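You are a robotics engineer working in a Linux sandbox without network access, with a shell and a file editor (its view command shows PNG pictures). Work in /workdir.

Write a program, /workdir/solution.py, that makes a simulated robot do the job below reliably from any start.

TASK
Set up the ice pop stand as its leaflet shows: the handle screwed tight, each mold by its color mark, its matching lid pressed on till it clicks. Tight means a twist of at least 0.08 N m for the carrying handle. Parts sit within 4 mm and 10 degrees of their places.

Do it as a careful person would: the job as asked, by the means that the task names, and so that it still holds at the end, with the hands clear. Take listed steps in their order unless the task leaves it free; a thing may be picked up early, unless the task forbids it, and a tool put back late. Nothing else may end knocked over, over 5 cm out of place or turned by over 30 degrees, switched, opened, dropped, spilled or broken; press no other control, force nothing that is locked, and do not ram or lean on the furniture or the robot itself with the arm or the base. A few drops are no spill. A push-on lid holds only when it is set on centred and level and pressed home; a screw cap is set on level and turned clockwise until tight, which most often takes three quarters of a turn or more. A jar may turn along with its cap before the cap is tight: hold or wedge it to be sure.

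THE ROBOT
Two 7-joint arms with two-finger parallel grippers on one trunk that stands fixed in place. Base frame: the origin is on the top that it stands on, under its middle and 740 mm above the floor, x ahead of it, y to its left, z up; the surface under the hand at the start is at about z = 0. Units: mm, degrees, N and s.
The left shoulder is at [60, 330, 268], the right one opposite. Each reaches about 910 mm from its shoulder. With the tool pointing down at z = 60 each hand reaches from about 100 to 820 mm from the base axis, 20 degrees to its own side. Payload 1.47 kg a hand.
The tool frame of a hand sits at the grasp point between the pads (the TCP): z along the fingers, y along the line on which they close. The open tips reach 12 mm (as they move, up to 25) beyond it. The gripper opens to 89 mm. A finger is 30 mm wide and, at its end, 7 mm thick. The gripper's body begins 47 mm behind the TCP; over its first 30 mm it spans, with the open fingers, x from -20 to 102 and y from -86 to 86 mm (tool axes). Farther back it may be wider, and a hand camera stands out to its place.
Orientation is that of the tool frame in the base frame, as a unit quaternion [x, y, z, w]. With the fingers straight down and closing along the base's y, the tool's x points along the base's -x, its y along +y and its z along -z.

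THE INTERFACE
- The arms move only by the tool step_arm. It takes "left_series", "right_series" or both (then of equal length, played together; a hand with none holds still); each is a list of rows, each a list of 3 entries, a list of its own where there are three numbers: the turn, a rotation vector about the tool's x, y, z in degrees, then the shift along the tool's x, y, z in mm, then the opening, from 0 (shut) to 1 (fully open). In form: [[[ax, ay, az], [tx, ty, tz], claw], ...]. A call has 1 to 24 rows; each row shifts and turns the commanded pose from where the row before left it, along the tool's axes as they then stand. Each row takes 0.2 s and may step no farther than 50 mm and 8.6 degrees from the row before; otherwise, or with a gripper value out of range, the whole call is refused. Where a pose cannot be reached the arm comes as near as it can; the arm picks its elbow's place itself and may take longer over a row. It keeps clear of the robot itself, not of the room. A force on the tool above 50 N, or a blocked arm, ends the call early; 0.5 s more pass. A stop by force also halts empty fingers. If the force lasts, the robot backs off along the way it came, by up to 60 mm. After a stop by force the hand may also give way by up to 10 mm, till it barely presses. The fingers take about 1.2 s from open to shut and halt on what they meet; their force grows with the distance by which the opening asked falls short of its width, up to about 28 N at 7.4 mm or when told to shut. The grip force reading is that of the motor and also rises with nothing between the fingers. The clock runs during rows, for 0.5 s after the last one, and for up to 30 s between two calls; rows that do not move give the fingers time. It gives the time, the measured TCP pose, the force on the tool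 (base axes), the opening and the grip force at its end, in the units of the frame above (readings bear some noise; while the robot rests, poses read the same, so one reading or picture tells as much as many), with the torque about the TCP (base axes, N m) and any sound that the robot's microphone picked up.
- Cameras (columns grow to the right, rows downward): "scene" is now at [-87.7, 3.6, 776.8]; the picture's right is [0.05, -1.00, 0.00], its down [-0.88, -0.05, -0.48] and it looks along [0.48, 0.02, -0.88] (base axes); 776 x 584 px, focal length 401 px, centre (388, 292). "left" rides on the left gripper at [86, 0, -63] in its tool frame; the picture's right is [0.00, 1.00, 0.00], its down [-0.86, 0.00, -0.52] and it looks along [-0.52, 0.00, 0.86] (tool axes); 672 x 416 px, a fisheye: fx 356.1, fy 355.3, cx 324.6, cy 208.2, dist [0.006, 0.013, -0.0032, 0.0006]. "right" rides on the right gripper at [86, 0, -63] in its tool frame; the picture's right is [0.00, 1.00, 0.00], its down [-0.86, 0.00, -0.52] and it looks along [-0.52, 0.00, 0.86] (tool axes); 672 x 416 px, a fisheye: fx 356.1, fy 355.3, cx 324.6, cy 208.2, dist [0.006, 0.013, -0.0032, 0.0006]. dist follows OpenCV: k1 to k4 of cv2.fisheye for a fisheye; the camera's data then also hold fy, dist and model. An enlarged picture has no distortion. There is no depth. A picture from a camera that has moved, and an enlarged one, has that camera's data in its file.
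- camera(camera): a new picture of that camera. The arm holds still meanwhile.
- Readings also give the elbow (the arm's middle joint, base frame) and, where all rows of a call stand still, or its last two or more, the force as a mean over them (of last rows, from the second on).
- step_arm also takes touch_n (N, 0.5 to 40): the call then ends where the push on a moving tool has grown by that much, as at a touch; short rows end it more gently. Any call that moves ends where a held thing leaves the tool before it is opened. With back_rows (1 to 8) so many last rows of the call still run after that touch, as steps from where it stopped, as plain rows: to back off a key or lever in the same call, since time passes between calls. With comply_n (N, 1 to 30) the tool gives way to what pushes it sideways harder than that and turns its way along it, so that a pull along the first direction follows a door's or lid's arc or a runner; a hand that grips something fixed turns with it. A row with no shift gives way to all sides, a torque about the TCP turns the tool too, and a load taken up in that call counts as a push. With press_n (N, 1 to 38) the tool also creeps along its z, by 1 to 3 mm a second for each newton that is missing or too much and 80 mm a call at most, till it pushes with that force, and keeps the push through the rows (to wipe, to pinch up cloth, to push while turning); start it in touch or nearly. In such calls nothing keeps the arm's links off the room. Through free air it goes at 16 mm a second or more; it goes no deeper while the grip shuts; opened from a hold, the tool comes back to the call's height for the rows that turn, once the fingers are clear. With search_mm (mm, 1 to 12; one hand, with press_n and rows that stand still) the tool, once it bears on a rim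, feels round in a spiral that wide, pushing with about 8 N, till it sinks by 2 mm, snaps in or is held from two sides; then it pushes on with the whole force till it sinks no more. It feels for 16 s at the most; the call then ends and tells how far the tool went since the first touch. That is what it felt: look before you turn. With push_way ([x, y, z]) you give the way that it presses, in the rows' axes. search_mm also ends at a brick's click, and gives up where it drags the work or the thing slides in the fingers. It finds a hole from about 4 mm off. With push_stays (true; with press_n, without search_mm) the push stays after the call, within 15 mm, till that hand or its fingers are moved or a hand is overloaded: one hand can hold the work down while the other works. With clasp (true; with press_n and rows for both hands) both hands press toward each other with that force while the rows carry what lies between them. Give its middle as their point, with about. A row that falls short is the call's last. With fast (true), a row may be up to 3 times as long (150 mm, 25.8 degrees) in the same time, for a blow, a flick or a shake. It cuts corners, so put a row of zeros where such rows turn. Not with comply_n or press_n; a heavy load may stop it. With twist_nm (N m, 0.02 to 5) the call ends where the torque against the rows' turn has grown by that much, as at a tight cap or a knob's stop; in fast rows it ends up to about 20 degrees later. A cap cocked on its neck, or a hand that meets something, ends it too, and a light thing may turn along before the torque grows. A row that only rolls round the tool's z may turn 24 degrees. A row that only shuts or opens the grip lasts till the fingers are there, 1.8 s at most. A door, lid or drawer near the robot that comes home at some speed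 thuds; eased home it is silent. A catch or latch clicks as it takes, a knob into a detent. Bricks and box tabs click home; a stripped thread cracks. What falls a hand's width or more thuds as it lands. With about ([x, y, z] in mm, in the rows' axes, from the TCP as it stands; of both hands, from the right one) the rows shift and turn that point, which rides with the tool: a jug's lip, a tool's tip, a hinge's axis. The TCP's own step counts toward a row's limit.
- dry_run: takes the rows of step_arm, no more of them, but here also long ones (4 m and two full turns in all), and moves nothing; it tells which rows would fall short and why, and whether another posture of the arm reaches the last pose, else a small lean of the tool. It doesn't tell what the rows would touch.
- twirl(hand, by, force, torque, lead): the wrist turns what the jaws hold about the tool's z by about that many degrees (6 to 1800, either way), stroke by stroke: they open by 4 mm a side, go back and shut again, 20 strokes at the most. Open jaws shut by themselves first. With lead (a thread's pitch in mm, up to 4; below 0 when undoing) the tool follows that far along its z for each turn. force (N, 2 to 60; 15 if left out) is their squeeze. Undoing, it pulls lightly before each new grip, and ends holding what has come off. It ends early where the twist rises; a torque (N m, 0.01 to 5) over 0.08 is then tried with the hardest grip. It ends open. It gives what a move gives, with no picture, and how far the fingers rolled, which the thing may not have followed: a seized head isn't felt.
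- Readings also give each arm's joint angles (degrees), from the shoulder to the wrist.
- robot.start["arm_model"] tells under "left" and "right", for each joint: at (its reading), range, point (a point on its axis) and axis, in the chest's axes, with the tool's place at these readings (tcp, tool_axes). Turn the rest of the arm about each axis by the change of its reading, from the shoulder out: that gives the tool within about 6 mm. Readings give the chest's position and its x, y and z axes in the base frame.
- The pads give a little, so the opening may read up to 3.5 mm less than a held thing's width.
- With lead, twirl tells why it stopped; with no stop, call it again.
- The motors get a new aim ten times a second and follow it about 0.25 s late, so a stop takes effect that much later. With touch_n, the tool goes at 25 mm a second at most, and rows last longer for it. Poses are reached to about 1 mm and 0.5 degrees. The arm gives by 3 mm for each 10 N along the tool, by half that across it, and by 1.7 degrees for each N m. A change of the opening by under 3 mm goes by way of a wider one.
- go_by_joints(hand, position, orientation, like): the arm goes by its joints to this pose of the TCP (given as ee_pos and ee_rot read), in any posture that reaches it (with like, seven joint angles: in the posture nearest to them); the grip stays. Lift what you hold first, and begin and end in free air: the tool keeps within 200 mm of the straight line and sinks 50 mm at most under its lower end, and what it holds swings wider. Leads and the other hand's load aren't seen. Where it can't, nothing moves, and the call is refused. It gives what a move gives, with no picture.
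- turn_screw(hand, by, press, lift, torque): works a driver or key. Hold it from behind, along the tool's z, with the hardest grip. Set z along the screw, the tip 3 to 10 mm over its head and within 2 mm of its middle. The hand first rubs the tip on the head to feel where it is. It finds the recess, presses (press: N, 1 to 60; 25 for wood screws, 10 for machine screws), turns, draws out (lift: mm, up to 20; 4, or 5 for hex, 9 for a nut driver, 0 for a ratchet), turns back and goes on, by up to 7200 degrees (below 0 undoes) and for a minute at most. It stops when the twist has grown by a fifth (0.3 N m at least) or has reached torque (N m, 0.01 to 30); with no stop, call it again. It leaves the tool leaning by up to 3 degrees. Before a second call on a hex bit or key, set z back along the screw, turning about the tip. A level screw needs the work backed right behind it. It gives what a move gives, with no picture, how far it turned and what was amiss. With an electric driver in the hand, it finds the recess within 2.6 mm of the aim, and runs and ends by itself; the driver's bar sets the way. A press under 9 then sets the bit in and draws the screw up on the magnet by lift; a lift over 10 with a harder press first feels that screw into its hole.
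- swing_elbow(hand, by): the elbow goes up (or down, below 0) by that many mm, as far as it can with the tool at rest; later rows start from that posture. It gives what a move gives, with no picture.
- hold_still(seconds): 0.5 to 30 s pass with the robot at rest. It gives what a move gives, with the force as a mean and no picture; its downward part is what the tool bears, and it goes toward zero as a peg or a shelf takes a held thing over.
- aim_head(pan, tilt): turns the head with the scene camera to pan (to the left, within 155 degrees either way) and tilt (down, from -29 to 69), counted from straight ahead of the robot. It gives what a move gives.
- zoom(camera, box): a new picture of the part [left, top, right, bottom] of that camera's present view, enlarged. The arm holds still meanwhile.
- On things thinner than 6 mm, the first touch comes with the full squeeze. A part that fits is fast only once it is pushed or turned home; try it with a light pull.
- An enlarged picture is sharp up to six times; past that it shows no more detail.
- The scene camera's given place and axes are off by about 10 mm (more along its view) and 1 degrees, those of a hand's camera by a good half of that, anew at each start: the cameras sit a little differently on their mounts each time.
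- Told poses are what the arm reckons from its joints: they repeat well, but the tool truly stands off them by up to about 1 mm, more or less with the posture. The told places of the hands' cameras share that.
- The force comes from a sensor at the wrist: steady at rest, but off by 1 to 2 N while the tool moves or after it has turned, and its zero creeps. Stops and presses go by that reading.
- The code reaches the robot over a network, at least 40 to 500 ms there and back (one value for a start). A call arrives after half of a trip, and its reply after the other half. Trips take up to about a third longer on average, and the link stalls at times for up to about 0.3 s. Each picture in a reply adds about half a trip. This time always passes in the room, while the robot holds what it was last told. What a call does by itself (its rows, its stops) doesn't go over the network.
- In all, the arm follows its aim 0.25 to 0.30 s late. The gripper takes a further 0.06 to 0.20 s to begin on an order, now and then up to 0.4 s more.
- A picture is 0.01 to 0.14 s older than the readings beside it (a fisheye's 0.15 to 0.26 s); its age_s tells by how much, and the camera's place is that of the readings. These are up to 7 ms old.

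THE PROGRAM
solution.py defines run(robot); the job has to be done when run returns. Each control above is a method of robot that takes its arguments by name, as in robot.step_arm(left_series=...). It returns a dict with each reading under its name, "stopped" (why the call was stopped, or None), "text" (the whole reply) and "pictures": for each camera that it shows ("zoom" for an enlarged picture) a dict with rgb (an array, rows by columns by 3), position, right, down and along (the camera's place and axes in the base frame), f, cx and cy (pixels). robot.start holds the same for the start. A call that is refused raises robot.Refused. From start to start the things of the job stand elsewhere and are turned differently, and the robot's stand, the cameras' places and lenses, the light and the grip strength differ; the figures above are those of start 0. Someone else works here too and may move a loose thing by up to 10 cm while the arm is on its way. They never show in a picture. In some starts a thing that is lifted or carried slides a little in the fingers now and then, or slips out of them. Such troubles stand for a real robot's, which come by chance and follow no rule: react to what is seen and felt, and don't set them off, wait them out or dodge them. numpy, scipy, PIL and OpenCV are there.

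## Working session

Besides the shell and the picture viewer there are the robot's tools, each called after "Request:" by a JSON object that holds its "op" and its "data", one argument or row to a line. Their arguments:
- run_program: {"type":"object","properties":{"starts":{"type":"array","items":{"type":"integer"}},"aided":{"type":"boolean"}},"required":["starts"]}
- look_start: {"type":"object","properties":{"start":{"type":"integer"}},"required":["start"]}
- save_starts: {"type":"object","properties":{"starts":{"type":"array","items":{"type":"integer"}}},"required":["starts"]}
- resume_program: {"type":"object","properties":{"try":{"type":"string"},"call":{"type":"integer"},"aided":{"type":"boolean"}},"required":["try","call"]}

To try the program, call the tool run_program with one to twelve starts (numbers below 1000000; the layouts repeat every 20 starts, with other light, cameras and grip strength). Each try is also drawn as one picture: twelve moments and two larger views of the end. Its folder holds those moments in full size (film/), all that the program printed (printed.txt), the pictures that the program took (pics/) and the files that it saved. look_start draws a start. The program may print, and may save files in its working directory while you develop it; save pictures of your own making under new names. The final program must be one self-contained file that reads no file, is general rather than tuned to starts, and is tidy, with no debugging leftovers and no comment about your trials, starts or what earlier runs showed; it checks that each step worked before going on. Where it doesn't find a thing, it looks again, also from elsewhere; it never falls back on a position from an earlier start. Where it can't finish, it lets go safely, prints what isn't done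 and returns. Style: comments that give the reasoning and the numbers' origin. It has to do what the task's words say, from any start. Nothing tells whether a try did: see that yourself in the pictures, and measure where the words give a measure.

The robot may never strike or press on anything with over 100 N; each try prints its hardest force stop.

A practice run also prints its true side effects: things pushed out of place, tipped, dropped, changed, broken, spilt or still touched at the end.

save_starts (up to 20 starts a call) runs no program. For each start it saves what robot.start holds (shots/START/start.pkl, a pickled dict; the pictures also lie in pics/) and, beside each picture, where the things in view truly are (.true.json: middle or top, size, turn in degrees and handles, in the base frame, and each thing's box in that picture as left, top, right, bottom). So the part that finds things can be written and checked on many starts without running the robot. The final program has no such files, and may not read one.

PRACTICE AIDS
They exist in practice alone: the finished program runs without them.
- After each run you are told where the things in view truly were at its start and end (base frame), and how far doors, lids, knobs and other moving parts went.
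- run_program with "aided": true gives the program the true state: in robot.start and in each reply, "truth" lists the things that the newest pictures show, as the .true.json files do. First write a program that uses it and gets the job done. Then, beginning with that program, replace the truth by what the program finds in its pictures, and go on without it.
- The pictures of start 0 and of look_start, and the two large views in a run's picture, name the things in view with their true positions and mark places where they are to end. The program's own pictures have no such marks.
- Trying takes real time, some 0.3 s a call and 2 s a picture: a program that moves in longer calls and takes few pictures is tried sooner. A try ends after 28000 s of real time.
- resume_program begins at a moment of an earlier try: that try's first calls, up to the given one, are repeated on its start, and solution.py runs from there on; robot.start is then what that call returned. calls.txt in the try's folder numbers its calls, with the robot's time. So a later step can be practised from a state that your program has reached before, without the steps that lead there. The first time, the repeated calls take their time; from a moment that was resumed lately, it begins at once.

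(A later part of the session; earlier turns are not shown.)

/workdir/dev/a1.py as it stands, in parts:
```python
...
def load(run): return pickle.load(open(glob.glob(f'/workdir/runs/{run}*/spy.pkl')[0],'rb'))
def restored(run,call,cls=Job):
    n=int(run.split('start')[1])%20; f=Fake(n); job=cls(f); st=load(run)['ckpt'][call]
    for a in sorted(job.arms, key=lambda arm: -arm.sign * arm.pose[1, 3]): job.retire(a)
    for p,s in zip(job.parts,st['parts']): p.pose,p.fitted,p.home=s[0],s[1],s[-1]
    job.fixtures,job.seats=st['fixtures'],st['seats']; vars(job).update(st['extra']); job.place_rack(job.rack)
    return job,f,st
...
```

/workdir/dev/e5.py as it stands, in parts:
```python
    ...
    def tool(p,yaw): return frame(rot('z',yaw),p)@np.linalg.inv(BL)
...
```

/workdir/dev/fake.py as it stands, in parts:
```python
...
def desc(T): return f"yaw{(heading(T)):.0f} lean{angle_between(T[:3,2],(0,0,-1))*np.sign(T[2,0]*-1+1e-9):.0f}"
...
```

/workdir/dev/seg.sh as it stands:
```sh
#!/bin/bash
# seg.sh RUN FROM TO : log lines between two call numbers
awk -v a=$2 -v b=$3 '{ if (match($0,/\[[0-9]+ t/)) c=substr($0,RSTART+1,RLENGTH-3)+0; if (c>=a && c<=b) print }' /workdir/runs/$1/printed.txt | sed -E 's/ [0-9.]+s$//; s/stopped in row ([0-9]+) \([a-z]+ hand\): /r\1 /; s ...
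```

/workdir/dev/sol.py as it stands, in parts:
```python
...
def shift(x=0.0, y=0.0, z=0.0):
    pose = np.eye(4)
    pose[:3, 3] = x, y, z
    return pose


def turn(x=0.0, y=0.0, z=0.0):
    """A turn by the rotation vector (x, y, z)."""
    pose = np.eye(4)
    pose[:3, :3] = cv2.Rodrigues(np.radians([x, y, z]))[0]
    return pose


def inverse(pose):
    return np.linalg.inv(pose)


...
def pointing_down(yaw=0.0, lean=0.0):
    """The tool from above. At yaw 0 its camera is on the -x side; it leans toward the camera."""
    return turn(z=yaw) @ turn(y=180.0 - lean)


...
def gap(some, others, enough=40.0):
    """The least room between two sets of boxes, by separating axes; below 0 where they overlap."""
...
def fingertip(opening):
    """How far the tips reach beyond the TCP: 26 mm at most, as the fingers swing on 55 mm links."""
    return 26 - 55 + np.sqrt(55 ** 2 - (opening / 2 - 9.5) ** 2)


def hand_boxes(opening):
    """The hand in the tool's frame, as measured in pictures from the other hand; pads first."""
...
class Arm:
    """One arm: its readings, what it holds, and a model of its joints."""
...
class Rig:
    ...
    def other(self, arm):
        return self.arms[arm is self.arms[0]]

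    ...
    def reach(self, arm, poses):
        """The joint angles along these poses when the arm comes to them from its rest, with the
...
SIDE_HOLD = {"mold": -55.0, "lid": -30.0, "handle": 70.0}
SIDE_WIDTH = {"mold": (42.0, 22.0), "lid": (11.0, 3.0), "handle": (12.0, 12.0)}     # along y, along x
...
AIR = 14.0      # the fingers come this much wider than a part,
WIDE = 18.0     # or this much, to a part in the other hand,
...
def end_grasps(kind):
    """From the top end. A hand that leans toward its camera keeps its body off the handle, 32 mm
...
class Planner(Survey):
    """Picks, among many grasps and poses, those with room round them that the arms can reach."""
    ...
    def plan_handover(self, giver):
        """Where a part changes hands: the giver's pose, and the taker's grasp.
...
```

View /workdir/pics/b.png

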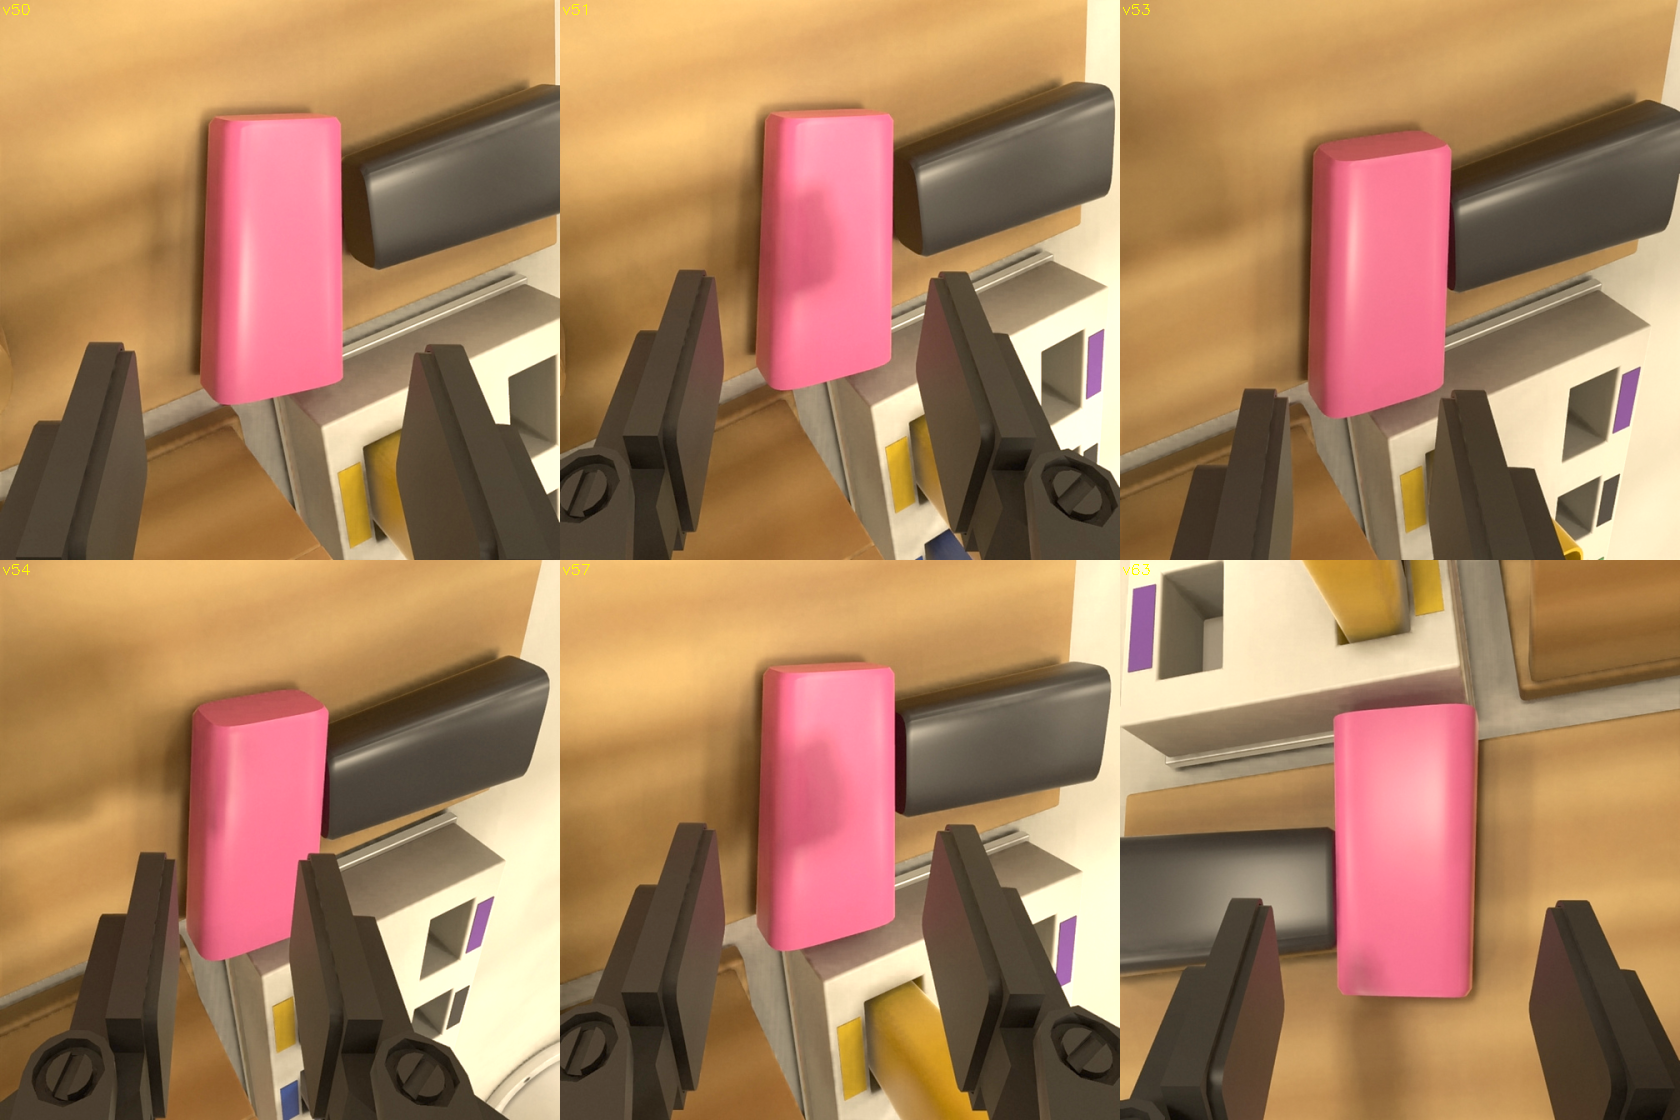

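View /workdir/pics/a.png

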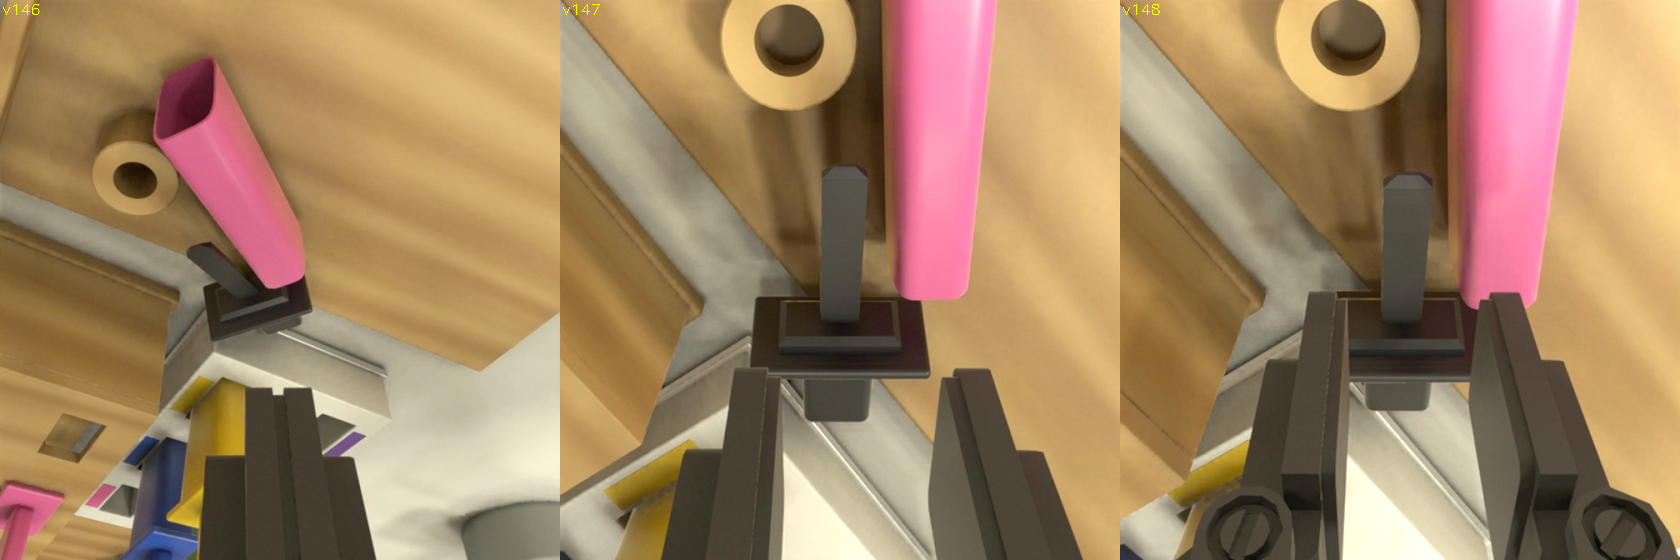

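```bash
cd /workdir; dev/seg.sh 020_start116 42 80 | grep -E "handle|Trouble" | cut -c1-110 | head -50; dev/seg.sh 020_start116 150 160 | grep -E "handle|Trouble" | cut -c1-110 | head -12; echo; dev/seg.sh 020_start112 52 101 | grep -vE "(mold|lid|rack) " | cut -c1-130
```

```text
[44 t121] hunt handle
 fit53 handle None v14(s1) s0.08 [ 536.8 -111.8 18. ] h177 err[ 20.7 115.2 -58.2] tilt 85/0
 fit54 handle None v14(s1) s0.36 [ 242.5 -465. 18.3] h97 err[-211. -171.2 -58.5] tilt 86/0
 fit55 handle None v14(s1) s0.02 [ 565.9 -102.8 17.4] h-174 err[ 49.9 113. -61.1] tilt 87/0
 fit56 handle None v14(s1) s0.12 [ 233.7 -326.2 18.2] h-89 err[-210.5 -174.5 -58.3] tilt 86/0
 fit57 handle None v14(s1) s0.36 [556.9 -78.4 17.5] h-135 err[ 61.4 94.5 -57.8] tilt 85/0
 fit58 handle None v14(s1) s0.39 [ 455.2 -109.5 10.3] h-0 err[ 9.2 112.4 -0.2] tilt 1/0
 fit59 handle None v14(s1) s0.39 [302.3 10.3 37.9] h-1 err[-143.5 236.7 27.3] tilt 3/0
 fit60 handle None v14(s1) s0.88 [ 446.5 -222.8 10.4] h-2 err[ 0.8 0.1 -0.1] tilt 1/0
[45 t121] locate handle 
 fit61 handle None v17(r3) s0.46 [ 446.5 -227. 12.4] h1 err[ 1. -3.5 1.9] tilt 1/0
 fit62 handle None v17(r3) s0.46 [ 446.5 -227. 12.6] h1 err[ 1. -3.6 2.1] tilt 1/0
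 fit63 handle None v17(r3) s0.30 [ 447.5 -223. 160. ] h1 err[ 3.3 -1.2 6.5] tilt 179/0
 fit64 handle None v17(r3) s0.41 [ 446.3 -227. 9.2] h-8 err[ 1. -3.5 -1.3] tilt 0/0
 fit65 handle None v17(r3) s0.39 [ 446.2 -227. 8.6] h-7 err[ 1.2 -3.4 -1.9] tilt 1/0
 fit66 handle None v17(r3) s0.31 [ 447.5 -223. 159.8] h-8 err[ 3.3 -1.2 6.3] tilt 179/0
[51 t136] locate handle 
 fit67 handle None v20(r3) s0.39 [ 391.5 -116.4 8.6] h-0 err[ 18. 106.4 -71.8] tilt 89/0
 fit68 handle None v20(r3) s0.39 [ 391.1 -116.4 9.2] h-0 err[ 17.6 106.5 -71.9] tilt 89/0
 fit69 handle None v20(r3) s0.51 [ 522.8 -114.9 8.6] h-0 err[ 6.3 108.6 -74.8] tilt 91/0
 fit70 handle None v20(r3) s0.45 [ 359.3 -130. 5.8] h0 err[-14.2 92.8 -74. ] tilt 88/0
 fit71 handle None v20(r3) s0.45 [ 359.2 -129.9 5.3] h0 err[-14.4 92.8 -74. ] tilt 88/0
 fit72 handle None v20(r3) s0.36 [ 494.4 -130.3 9. ] h0 err[-22.1 92.8 -74.2] tilt 91/0
[59 t168] locate handle 
 fit73 handle None v23(l3) s0.28 [309.9 -2.3 32. ] h-2 err[-137.1 224.6 21.3] tilt 4/0
 fit74 handle None v23(l3) s0.34 [312.4 -2.2 31.9] h-2 err[-136.1 224.7 21.2] tilt 4/0
 fit75 handle None v23(l3) s0.49 [294.8 -0.4 241.8] h-2 err[-147.9 218.8 88.4] tilt 176/0
 fit76 handle None v23(l3) s0.47 [354. -54.4 105.1] h99 err[-100.8 238.4 35.1] tilt 80/0
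 fit77 handle None v23(l3) s0.47 [353.8 -54.4 105.3] h99 err[-100.9 238.4 35.2] tilt 80/0
 fit78 handle None v23(l3) s0.45 [341.2 73.9 120.8] h99 err[-94.1 227. 27.9] tilt 99/0
 fit79 handle None v24(s1) s0.33 [ 636.9 -730.3 18.2] h88 err[ 194.6 -436. -58.8] tilt 86/0
 fit80 handle None v24(s1) s0.16 [ 730.1 -584.7 22.6] h-128 err[ 240.9 -417.8 -61.5] tilt 92/0
 fit81 handle None v24(s1) s0.16 [ 581.9 -579.2 17.1] h-10 err[ 207.1 -368.9 -60.2] tilt 86/0
 fit82 handle None v24(s1) s0.14 [ 718.4 -588.6 14.9] h-176 err[ 202.6 -370.2 -58. ] tilt 83/0
 fit83 handle None v24(s1) s0.04 [ 677.1 -632.4 5. ] h-0 err[ 231.2 -407.7 -5.5] tilt 2/0
 fit84 handle None v24(s1) s0.04 [ 598.9 -567.7 16.7] h-43 err[ 206.2 -393.3 -61.5] tilt 87/0
 fit85 handle None v24(s1) s0.12 [307.2 12.1 39.5] h-3 err[-142. 237.1 28.8] tilt 4/0
 fit86 handle None v24(s1) s0.46 [ 446.7 -222.8 10.2] h-2 err[ 0.8 0.3 -0.3] tilt 1/0
[70 t220] locate handle 
 fit87 handle None v27(r3) s0.08 [ 557. -603.7 0.8] h-1 err[ 183.3 -381.8 -76.6] tilt 86/0
 fit88 handle None v27(r3) s0.09 [ 558.5 -603.9 2.5] h-0 err[ 184.9 -381.4 -78. ] tilt 89/0
 fit89 handle None v27(r3) s0.10 [ 703.3 -600.6 0.7] h0 err[ 186.8 -377.8 -82.2] tilt 91/0
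 fit90 handle None v27(r3) s0.10 [ 700. -600.4 0.1] h-180 err[ 183.5 -377.8 -82.1] tilt 90/0
 fit91 handle None v27(r3) s0.10 [ 700.4 -600.4 0.1] h-180 err[ 183.9 -377.8 -82.1] tilt 90/0
 fit92 handle None v27(r3) s0.12 [ 542.9 -601.3 -0.6] h-180 err[ 169.4 -377.9 -82.2] tilt 90/0
[79 t245] locate handle 
 fit93 handle None v30(r3) s0.13 [ 646.2 -743.4 17.8] h88 err[ 203.6 -449.2 -58.4] tilt 85/0
 fit94 handle None v30(r3) s0.13 [ 645.9 -743.9 18.1] h88 err[ 203.8 -449.7 -58.2] tilt 85/0
 fit95 handle None v30(r3) s0.17 [ 649.1 -598.9 30.7] h90 err[ 203.8 -447. -59.4] tilt 96/0
 fit96 handle None v30(r3) s0.16 [ 645.2 -754. 16.7] h91 err[ 201.3 -460.6 -77.7] tilt 100/0
[150 t541] locate handle 
 fit185 handle None v58(r3) s0.18 [553.9 -78.5 11.9] h-135 err[ 58.2 94.6 -63.1] tilt 84/0
 fit186 handle None v58(r3) s0.17 [553.7 -78.2 12.3] h-135 err[ 58.1 94.7 -62.8] tilt 84/0
 fit187 handle None v58(r3) s0.19 [ 453.6 -175.3 31.8] h-134 err[ 58.3 98.5 -57.5] tilt 96/0
 fit188 handle None v58(r3) s0.61 [ 532.1 -264.6 11.1] h90 err[ 86.7 29.9 -69.8] tilt 89/0
 fit189 handle None v58(r3) s0.64 [ 532.9 -264.5 9.9] h91 err[ 86.8 30. -69.9] tilt 88/0
 fit190 handle None v58(r3) s0.46 [ 537.8 -121.9 18.9] h90 err[ 92.8 29.7 -64.1] tilt 91/0
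[158 t568] pick handle
Trouble: there is no room to take the handle.
 fit193 handle None v59(s1) s0.06 [ 536.1 -266.6 9.9] h91 err[ 89.4 27.8 -69.9] tilt 88/0
 fit194 handle None v59(s1) s0.00 [ 538.4 -277.7 9.9] h86 err[ 97.6 16.6 -69.9] tilt 88/0

[52 t144] locate handle 
 fit60 handle None v18(r3) s0.62 [256.7 -50.5 26.1] h-1 err[ -0.4 -0.5 -11.4] tilt 0/0
 fit61 handle None v18(r3) s0.70 [256.7 -50.5 27.9] h-1 err[-0.3 -0.5 -9.6] tilt 0/0
 fit62 handle None v18(r3) s0.61 [260. -42.3 162.2] h-2 err[ 3.7 7.8 -18.3] tilt 179/0
 fit63 handle None v18(r3) s0.95 [256.6 -50.5 37.3] h-13 err[-0.2 -0.5 -0.2] tilt 0/0
 fit64 handle None v18(r3) s0.95 [256.6 -50.4 37.3] h-12 err[-0.2 -0.5 -0.2] tilt 0/0
 fit65 handle None v18(r3) s0.61 [259.8 -42.3 168.4] h-14 err[ 3.8 8. -12.1] tilt 179/0
[59 t167] pick handle
 fit66 handle None v19(r1) s0.99 [256.6 -50.4 37.2] h-12 err[-0.2 -0.4 -0.3] tilt 0/0
 fit67 handle None v20(r1) s0.99 [256.7 -50. 37.2] h-12 err[-0.1 -0. -0.3] tilt 0/0
 [68 t203] step_arm right [256.4 -50.2 272.1] F[0. 0.1 0. ] w0.0 r6 the held thing left the tool 
Trouble: the handle slipped out of the right hand.
[69 t205] look_round
[71 t209] hunt handle
 fit85 handle None v22(s1) s0.46 [253. -67.2 16.2] h-119 err[ 4.4 -4.1 -20.5] tilt 83/89
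 fit86 handle None v22(s1) s0.69 [ 416.7 -259.5 15.4] h92 err[199.9 -63.1 -27.7] tilt 88/89
 fit87 handle None v22(s1) s0.58 [ 294.4 -127.1 18.8] h1 err[150.9 -0.4 -15.8] tilt 81/89
 fit88 handle None v22(s1) s0.36 [ 177. -184.5 49.1] h68 err[-10.6 5.3 17.7] tilt 78/89
 fit89 handle None v22(s1) s0.53 [ 418.1 -237.7 18. ] h80 err[216.6 -42.4 -24.5] tilt 87/89
 fit90 handle None v22(s1) s0.06 [ 203.5 -198.6 19.4] h74 err[ 9.2 -4.9 -24. ] tilt 88/89
 fit91 handle None v22(s1) s0.40 [207.1 -5.5 39.6] h-1 err[ -8.6 118.4 65. ] tilt 2/89
 fit92 handle None v22(s1) s0.34 [255.7 -49.7 36. ] h-13 err[44. 72.8 61.5] tilt 3/89
[72 t209] locate handle 
 fit93 handle None v25(r3) s0.43 [ 418.9 -266. 7.2] h91 err[203.5 -69.6 -36.7] tilt 88/89
 fit94 handle None v25(r3) s0.39 [ 418.2 -266.4 8. ] h90 err[203.9 -69.9 -36.9] tilt 89/89
 fit95 handle None v25(r3) s0.52 [ 417.6 -122.7 9.4] h90 err[203.8 -69.2 -37. ] tilt 90/89
 fit96 handle None v25(r3) s0.72 [ 441.3 -214.5 47.9] h89 err[228.6 -23.3 -25.1] tilt 112/89
 fit97 handle None v25(r3) s0.68 [ 440.8 -215.2 46.4] h88 err[229.2 -22.9 -23.6] tilt 110/89
 fit98 handle None v25(r3) s0.36 [437.8 -40.9 -24.4] h88 err[221.5 18.2 -42.9] tilt 67/89
[79 t232] pick handle
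Trouble: there is no room to take the handle.
[79 t232] look_round
 fit101 handle None v26(s1) s0.08 [ 438.7 -214.1 46.4] h87 err[228.6 -21.9 -23.6] tilt 110/89
 fit102 handle None v26(s1) s0.64 [ 418. -219.1 46.4] h78 err[218.2 -28.3 -23.6] tilt 110/89
[81 t250] pick handle
 fit118 handle None v27(r1) s0.75 [ 420.2 -218. 46.5] h79 err[219. -26.9 -23.6] tilt 110/89
 fit119 handle None v28(r1) s0.69 [ 421.7 -217.9 46.5] h79 err[220. -26.7 -23.5] tilt 110/89
 fit120 handle None v28(r1) s0.77 [ 408. -227.3 46.4] h79 err[207.1 -36.2 -23.6] tilt 110/89
Trouble: the handle is not quite where it was.
[86 t266] look_round
 fit123 handle None v29(s1) s0.77 [ 410.9 -227.6 46.5] h78 err[211.2 -36.8 -23.6] tilt 110/89
[88 t272] pick handle
 fit139 handle None v30(r1) s0.36 [ 409.6 -227. 46.4] h80 err[207. -35.6 -23.6] tilt 110/89
 fit140 handle None v30(r1) s0.77 [ 427.1 -232.8 46.4] h87 err[216.1 -40.5 -23.6] tilt 110/89
Trouble: the handle is not quite where it was.
[91 t283] look_round
 fit143 handle None v31(s1) s0.44 [ 427.1 -231.2 46.4] h88 err[214.9 -38.9 -23.6] tilt 110/89
 fit144 handle None v31(s1) s0.82 [ 410.6 -218.3 46.4] h77 err[211.2 -27.6 -23.6] tilt 110/89
[93 t287] pick handle
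 fit161 handle None v32(r1) s0.61 [ 409.4 -219.1 46.4] h76 err[211.2 -28.6 -23.6] tilt 110/89
 fit162 handle None v32(r1) s0.81 [ 410.1 -223.8 46.4] h81 err[206.9 -32.3 -23.6] tilt 110/89
 fit163 handle None v33(r1) s0.80 [ 409.6 -223.9 46.4] h80 err[207.4 -32.6 -23.6] tilt 110/89
Trouble: the fingers did not get the handle up.
```

```bash
cd /workdir/dev && python3 show.py 020_start116 s330 F61 v15 v16 F189 && cp ../pics/a.png ../pics/b.png && python3 show.py 020_start112 s330 F96 f86 f118 f162 f85 f87 v22
```

```text
(no output)
```

View /workdir/pics/b.png

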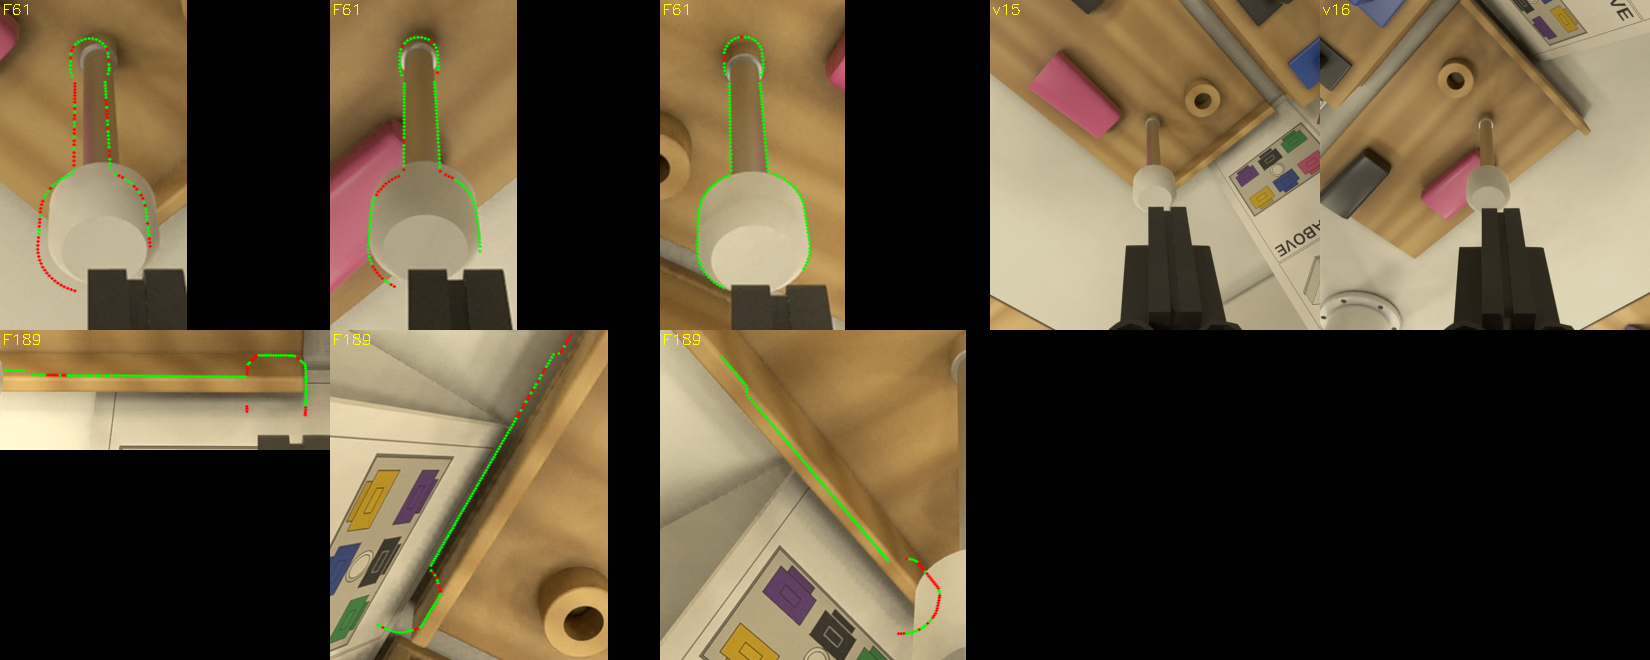

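View /workdir/pics/a.png

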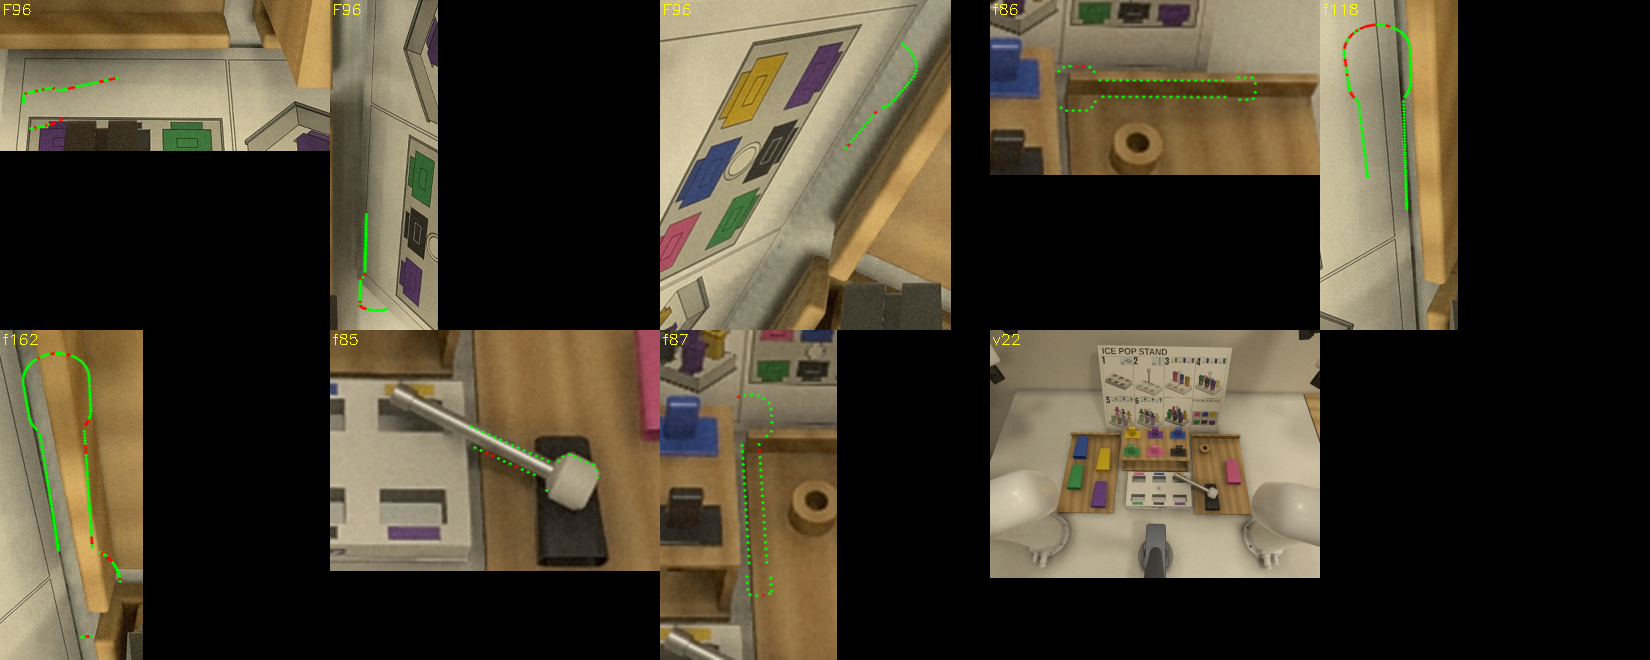

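```bash
cd /workdir/dev && python3 - <<'E'
import json
for n in range(20):
    T={t['name']:t for t in json.load(open(f'/workdir/shots/{n}/pics/000_scene.true.json'))['things']}
    if 'ice pop leaflet' in T:
        l=T['ice pop leaflet']; r=T.get('lid rack'); print(n,[round(v) for v in l['centre']],l['yaw'],r and [round(v) for v in r['centre'][:2]],end=' | ')
E
echo; ./seg.sh 020_start112 232 241 | grep -v "(s1)"; grep -n "^20[0-5] " ../runs/020_start111/calls.txt; cat > r2.py <<'E'
from a1 import *
for run,call in (('020_start113',248),('020_start113',327)):
    job,f,st=restored(run,call,FakeJob); job.hz=[]
    for a,(o,l,h) in zip(job.arms,st['arms']):
        if l is not None: a.load,a.hold,a.width,a.held_width=job.parts[l],h,22,22; giver=a
    print(giver.side,giver.hold.round(2))
    for mode in ('ease','noease'):
        if mode=='noease': old=Arm.at_ease; Arm.at_ease=lambda s,j:True
        t0=time.time()
        try:
            p,g=Planner.plan_handover(job,giver); print(mode,p[:3,3],desc(p),g.style,g.cost,job.reach(job.other(giver),[p@giver.hold@g.tool])[-1],time.time()-t0)
        except Trouble as e: print(mode,e,time.time()-t0)
    Arm.at_ease=old
    given=inverse(giver.hold); going=[given@shift(z=-b)@hand_boxes(giver.width+air) for b,air in((0,0),(0,AIR),(30,AIR))]
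    print([round(gap([g.tool@shift(z=-b)@hand_boxes(g.width+air) for b,air in((50,WIDE),(25,WIDE),(0,WIDE),(0,0))],going),1) for g in end_grasps('mold')])
E
python3 r2.py
```

```text
0 [579, -4, 133] -91.0 [399, 7] | 1 [570, -7, 133] -90.0 None | 3 [579, 49, 133] -92.0 None | 5 [520, -7, 133] -90.0 None | 6 [620, -7, 133] -90.0 [449, 7] | 9 [536, -11, 133] -90.0 [349, 7] | 10 [627, 10, 133] -90.0 [449, 7] | 12 [531, -19, 133] -90.0 [349, 7] | 15 [520, -57, 133] -90.0 None | 17 [629, -28, 133] -92.0 None | 
[232 t619] hunt purple mold
[233 t619] locate purple mold 
 [238 t635] step_arm left [222.4 223.1 203. ] F[ 0.6 -0.6 -0.7] w0.0 left hand out of reach, approached as far as the arm can: row 15 (row 15: the arm would meet the robo
Trouble: the left arm fell short: None.
[238 t635] look_round
200:200 602.4 s step_arm
201:201 602.8 s zoom
202:202 606.1 s step_arm
203:203 608.2 s step_arm
204:204 610.6 s step_arm
205:205 612.3 s step_arm
right [[-0.   -0.    1.   54.81]
 [ 1.    0.    0.    0.05]
 [-0.    1.    0.   18.15]
 [ 0.    0.    0.    1.  ]]
ease there is no room to pass the pink mold over 0.24840521812438965
noease there is no room to pass the pink mold over 0.235856294631958
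[np.float64(-3.6), np.float64(-1.1), np.float64(-3.6), np.float64(-1.0), np.float64(-3.6), np.float64(-0.4), np.float64(-3.6), np.float64(0.7), np.float64(-3.7), np.float64(-1.2), np.float64(-2.0), np.float64(-1.0), np.float64(-3.7), np.float64(-1.2), np.float64(-3.7), np.float64(-1.1), np.float64(-3.7), np.float64(-0.4), np.float64(-3.7), np.float64(0.7), np.float64(-3.6), np.float64(-1.1), np.float64(-1.8), np.float64(-0.9)]
left [[ 0.    0.5   0.87 47.75]
 [ 1.   -0.   -0.   -0.04]
 [-0.    0.87 -0.5  -9.2 ]
 [ 0.    0.    0.    1.  ]]
ease there is no room to pass the purple mold over 0.25301599502563477
noease there is no room to pass the purple mold over 0.24863386154174805
[np.float64(-21.0), np.float64(-21.0), np.float64(-15.9), np.float64(-15.9), np.float64(-28.1), np.float64(-28.1), np.float64(-33.0), np.float64(-33.0), np.float64(-28.9), np.float64(-28.9), np.float64(-21.4), np.float64(-21.4), np.float64(-21.2), np.float64(-21.2), np.float64(-16.1), np.float64(-16.1), np.float64(-28.2), np.float64(-28.2), np.float64(-33.2), np.float64(-33.2), np.float64(-28.7), np.float64(-28.7), np.float64(-21.3), np.float64(-21.3)]
```

```bash
cd /workdir/dev && cat > r3.py <<'E'
from a1 import *
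def room(given,width,g):
    going=[given@shift(z=-b)@hand_boxes(width+air) for b,air in((0,0),(0,AIR),(30,AIR))]
    return gap([g.tool@shift(z=-b)@hand_boxes(g.width+air) for b,air in((50,WIDE),(25,WIDE),(0,WIDE),(0,0))],going)
for kind in ('mold','lid','handle'):
    for side in (0,90)[:1+(kind!='handle')]:
        for yaw in (0,180):
            out=[]
            for lean in (-50,-30,-15,0,15,30,50):
                w=SIDE_WIDTH[kind][side//90]
                tool=shift(z=SIDE_HOLD[kind])@turn(z=side)@turn(y=90)@pointing_down(yaw,lean)@shift(z=8-fingertip(w))
                r=[room(tool,w,g) for g in end_grasps(kind)]
                out.append(f'{lean}:{max(r):.0f}({sum(x>3 for x in r)})')
            print(kind,side,yaw,'camera toward top' if (tool[2,0]>0) else 'camera away',' '.join(out))
E
python3 r3.py
```

```text
mold 0 0 camera toward top -50:22(24) -30:20(24) -15:20(22) 0:21(17) 15:20(12) 30:12(4) 50:-26(0)
mold 0 180 camera away -50:-2(0) -30:12(14) -15:20(20) 0:21(24) 15:20(24) 30:20(24) 50:22(24)
mold 90 0 camera toward top -50:25(24) -30:27(24) -15:24(24) 0:1(0) 15:-7(0) 30:-16(0) 50:-27(0)
mold 90 180 camera away -50:-27(0) -30:-4(0) -15:12(24) 0:21(24) 15:24(24) 30:27(24) 50:25(24)
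lid 0 0 camera toward top -50:25(12) -30:23(12) -15:24(12) 0:25(10) 15:22(6) 30:15(2) 50:-27(0)
lid 0 180 camera away -50:-2(0) -30:15(8) -15:23(11) 0:25(12) 15:24(12) 30:23(12) 50:25(12)
lid 90 0 camera toward top -50:24(12) -30:23(12) -15:23(12) 0:7(12) 15:-7(0) 30:-16(0) 50:-21(0)
lid 90 180 camera away -50:-17(0) -30:5(4) -15:18(12) 0:25(12) 15:23(12) 30:23(12) 50:24(12)
handle 0 0 camera toward top -50:33(8) -30:32(8) -15:32(8) 0:33(8) 15:27(1) 30:-7(0) 50:-36(0)
handle 0 180 camera away -50:1(0) -30:19(8) -15:28(8) 0:33(8) 15:32(8) 30:32(8) 50:33(8)
```

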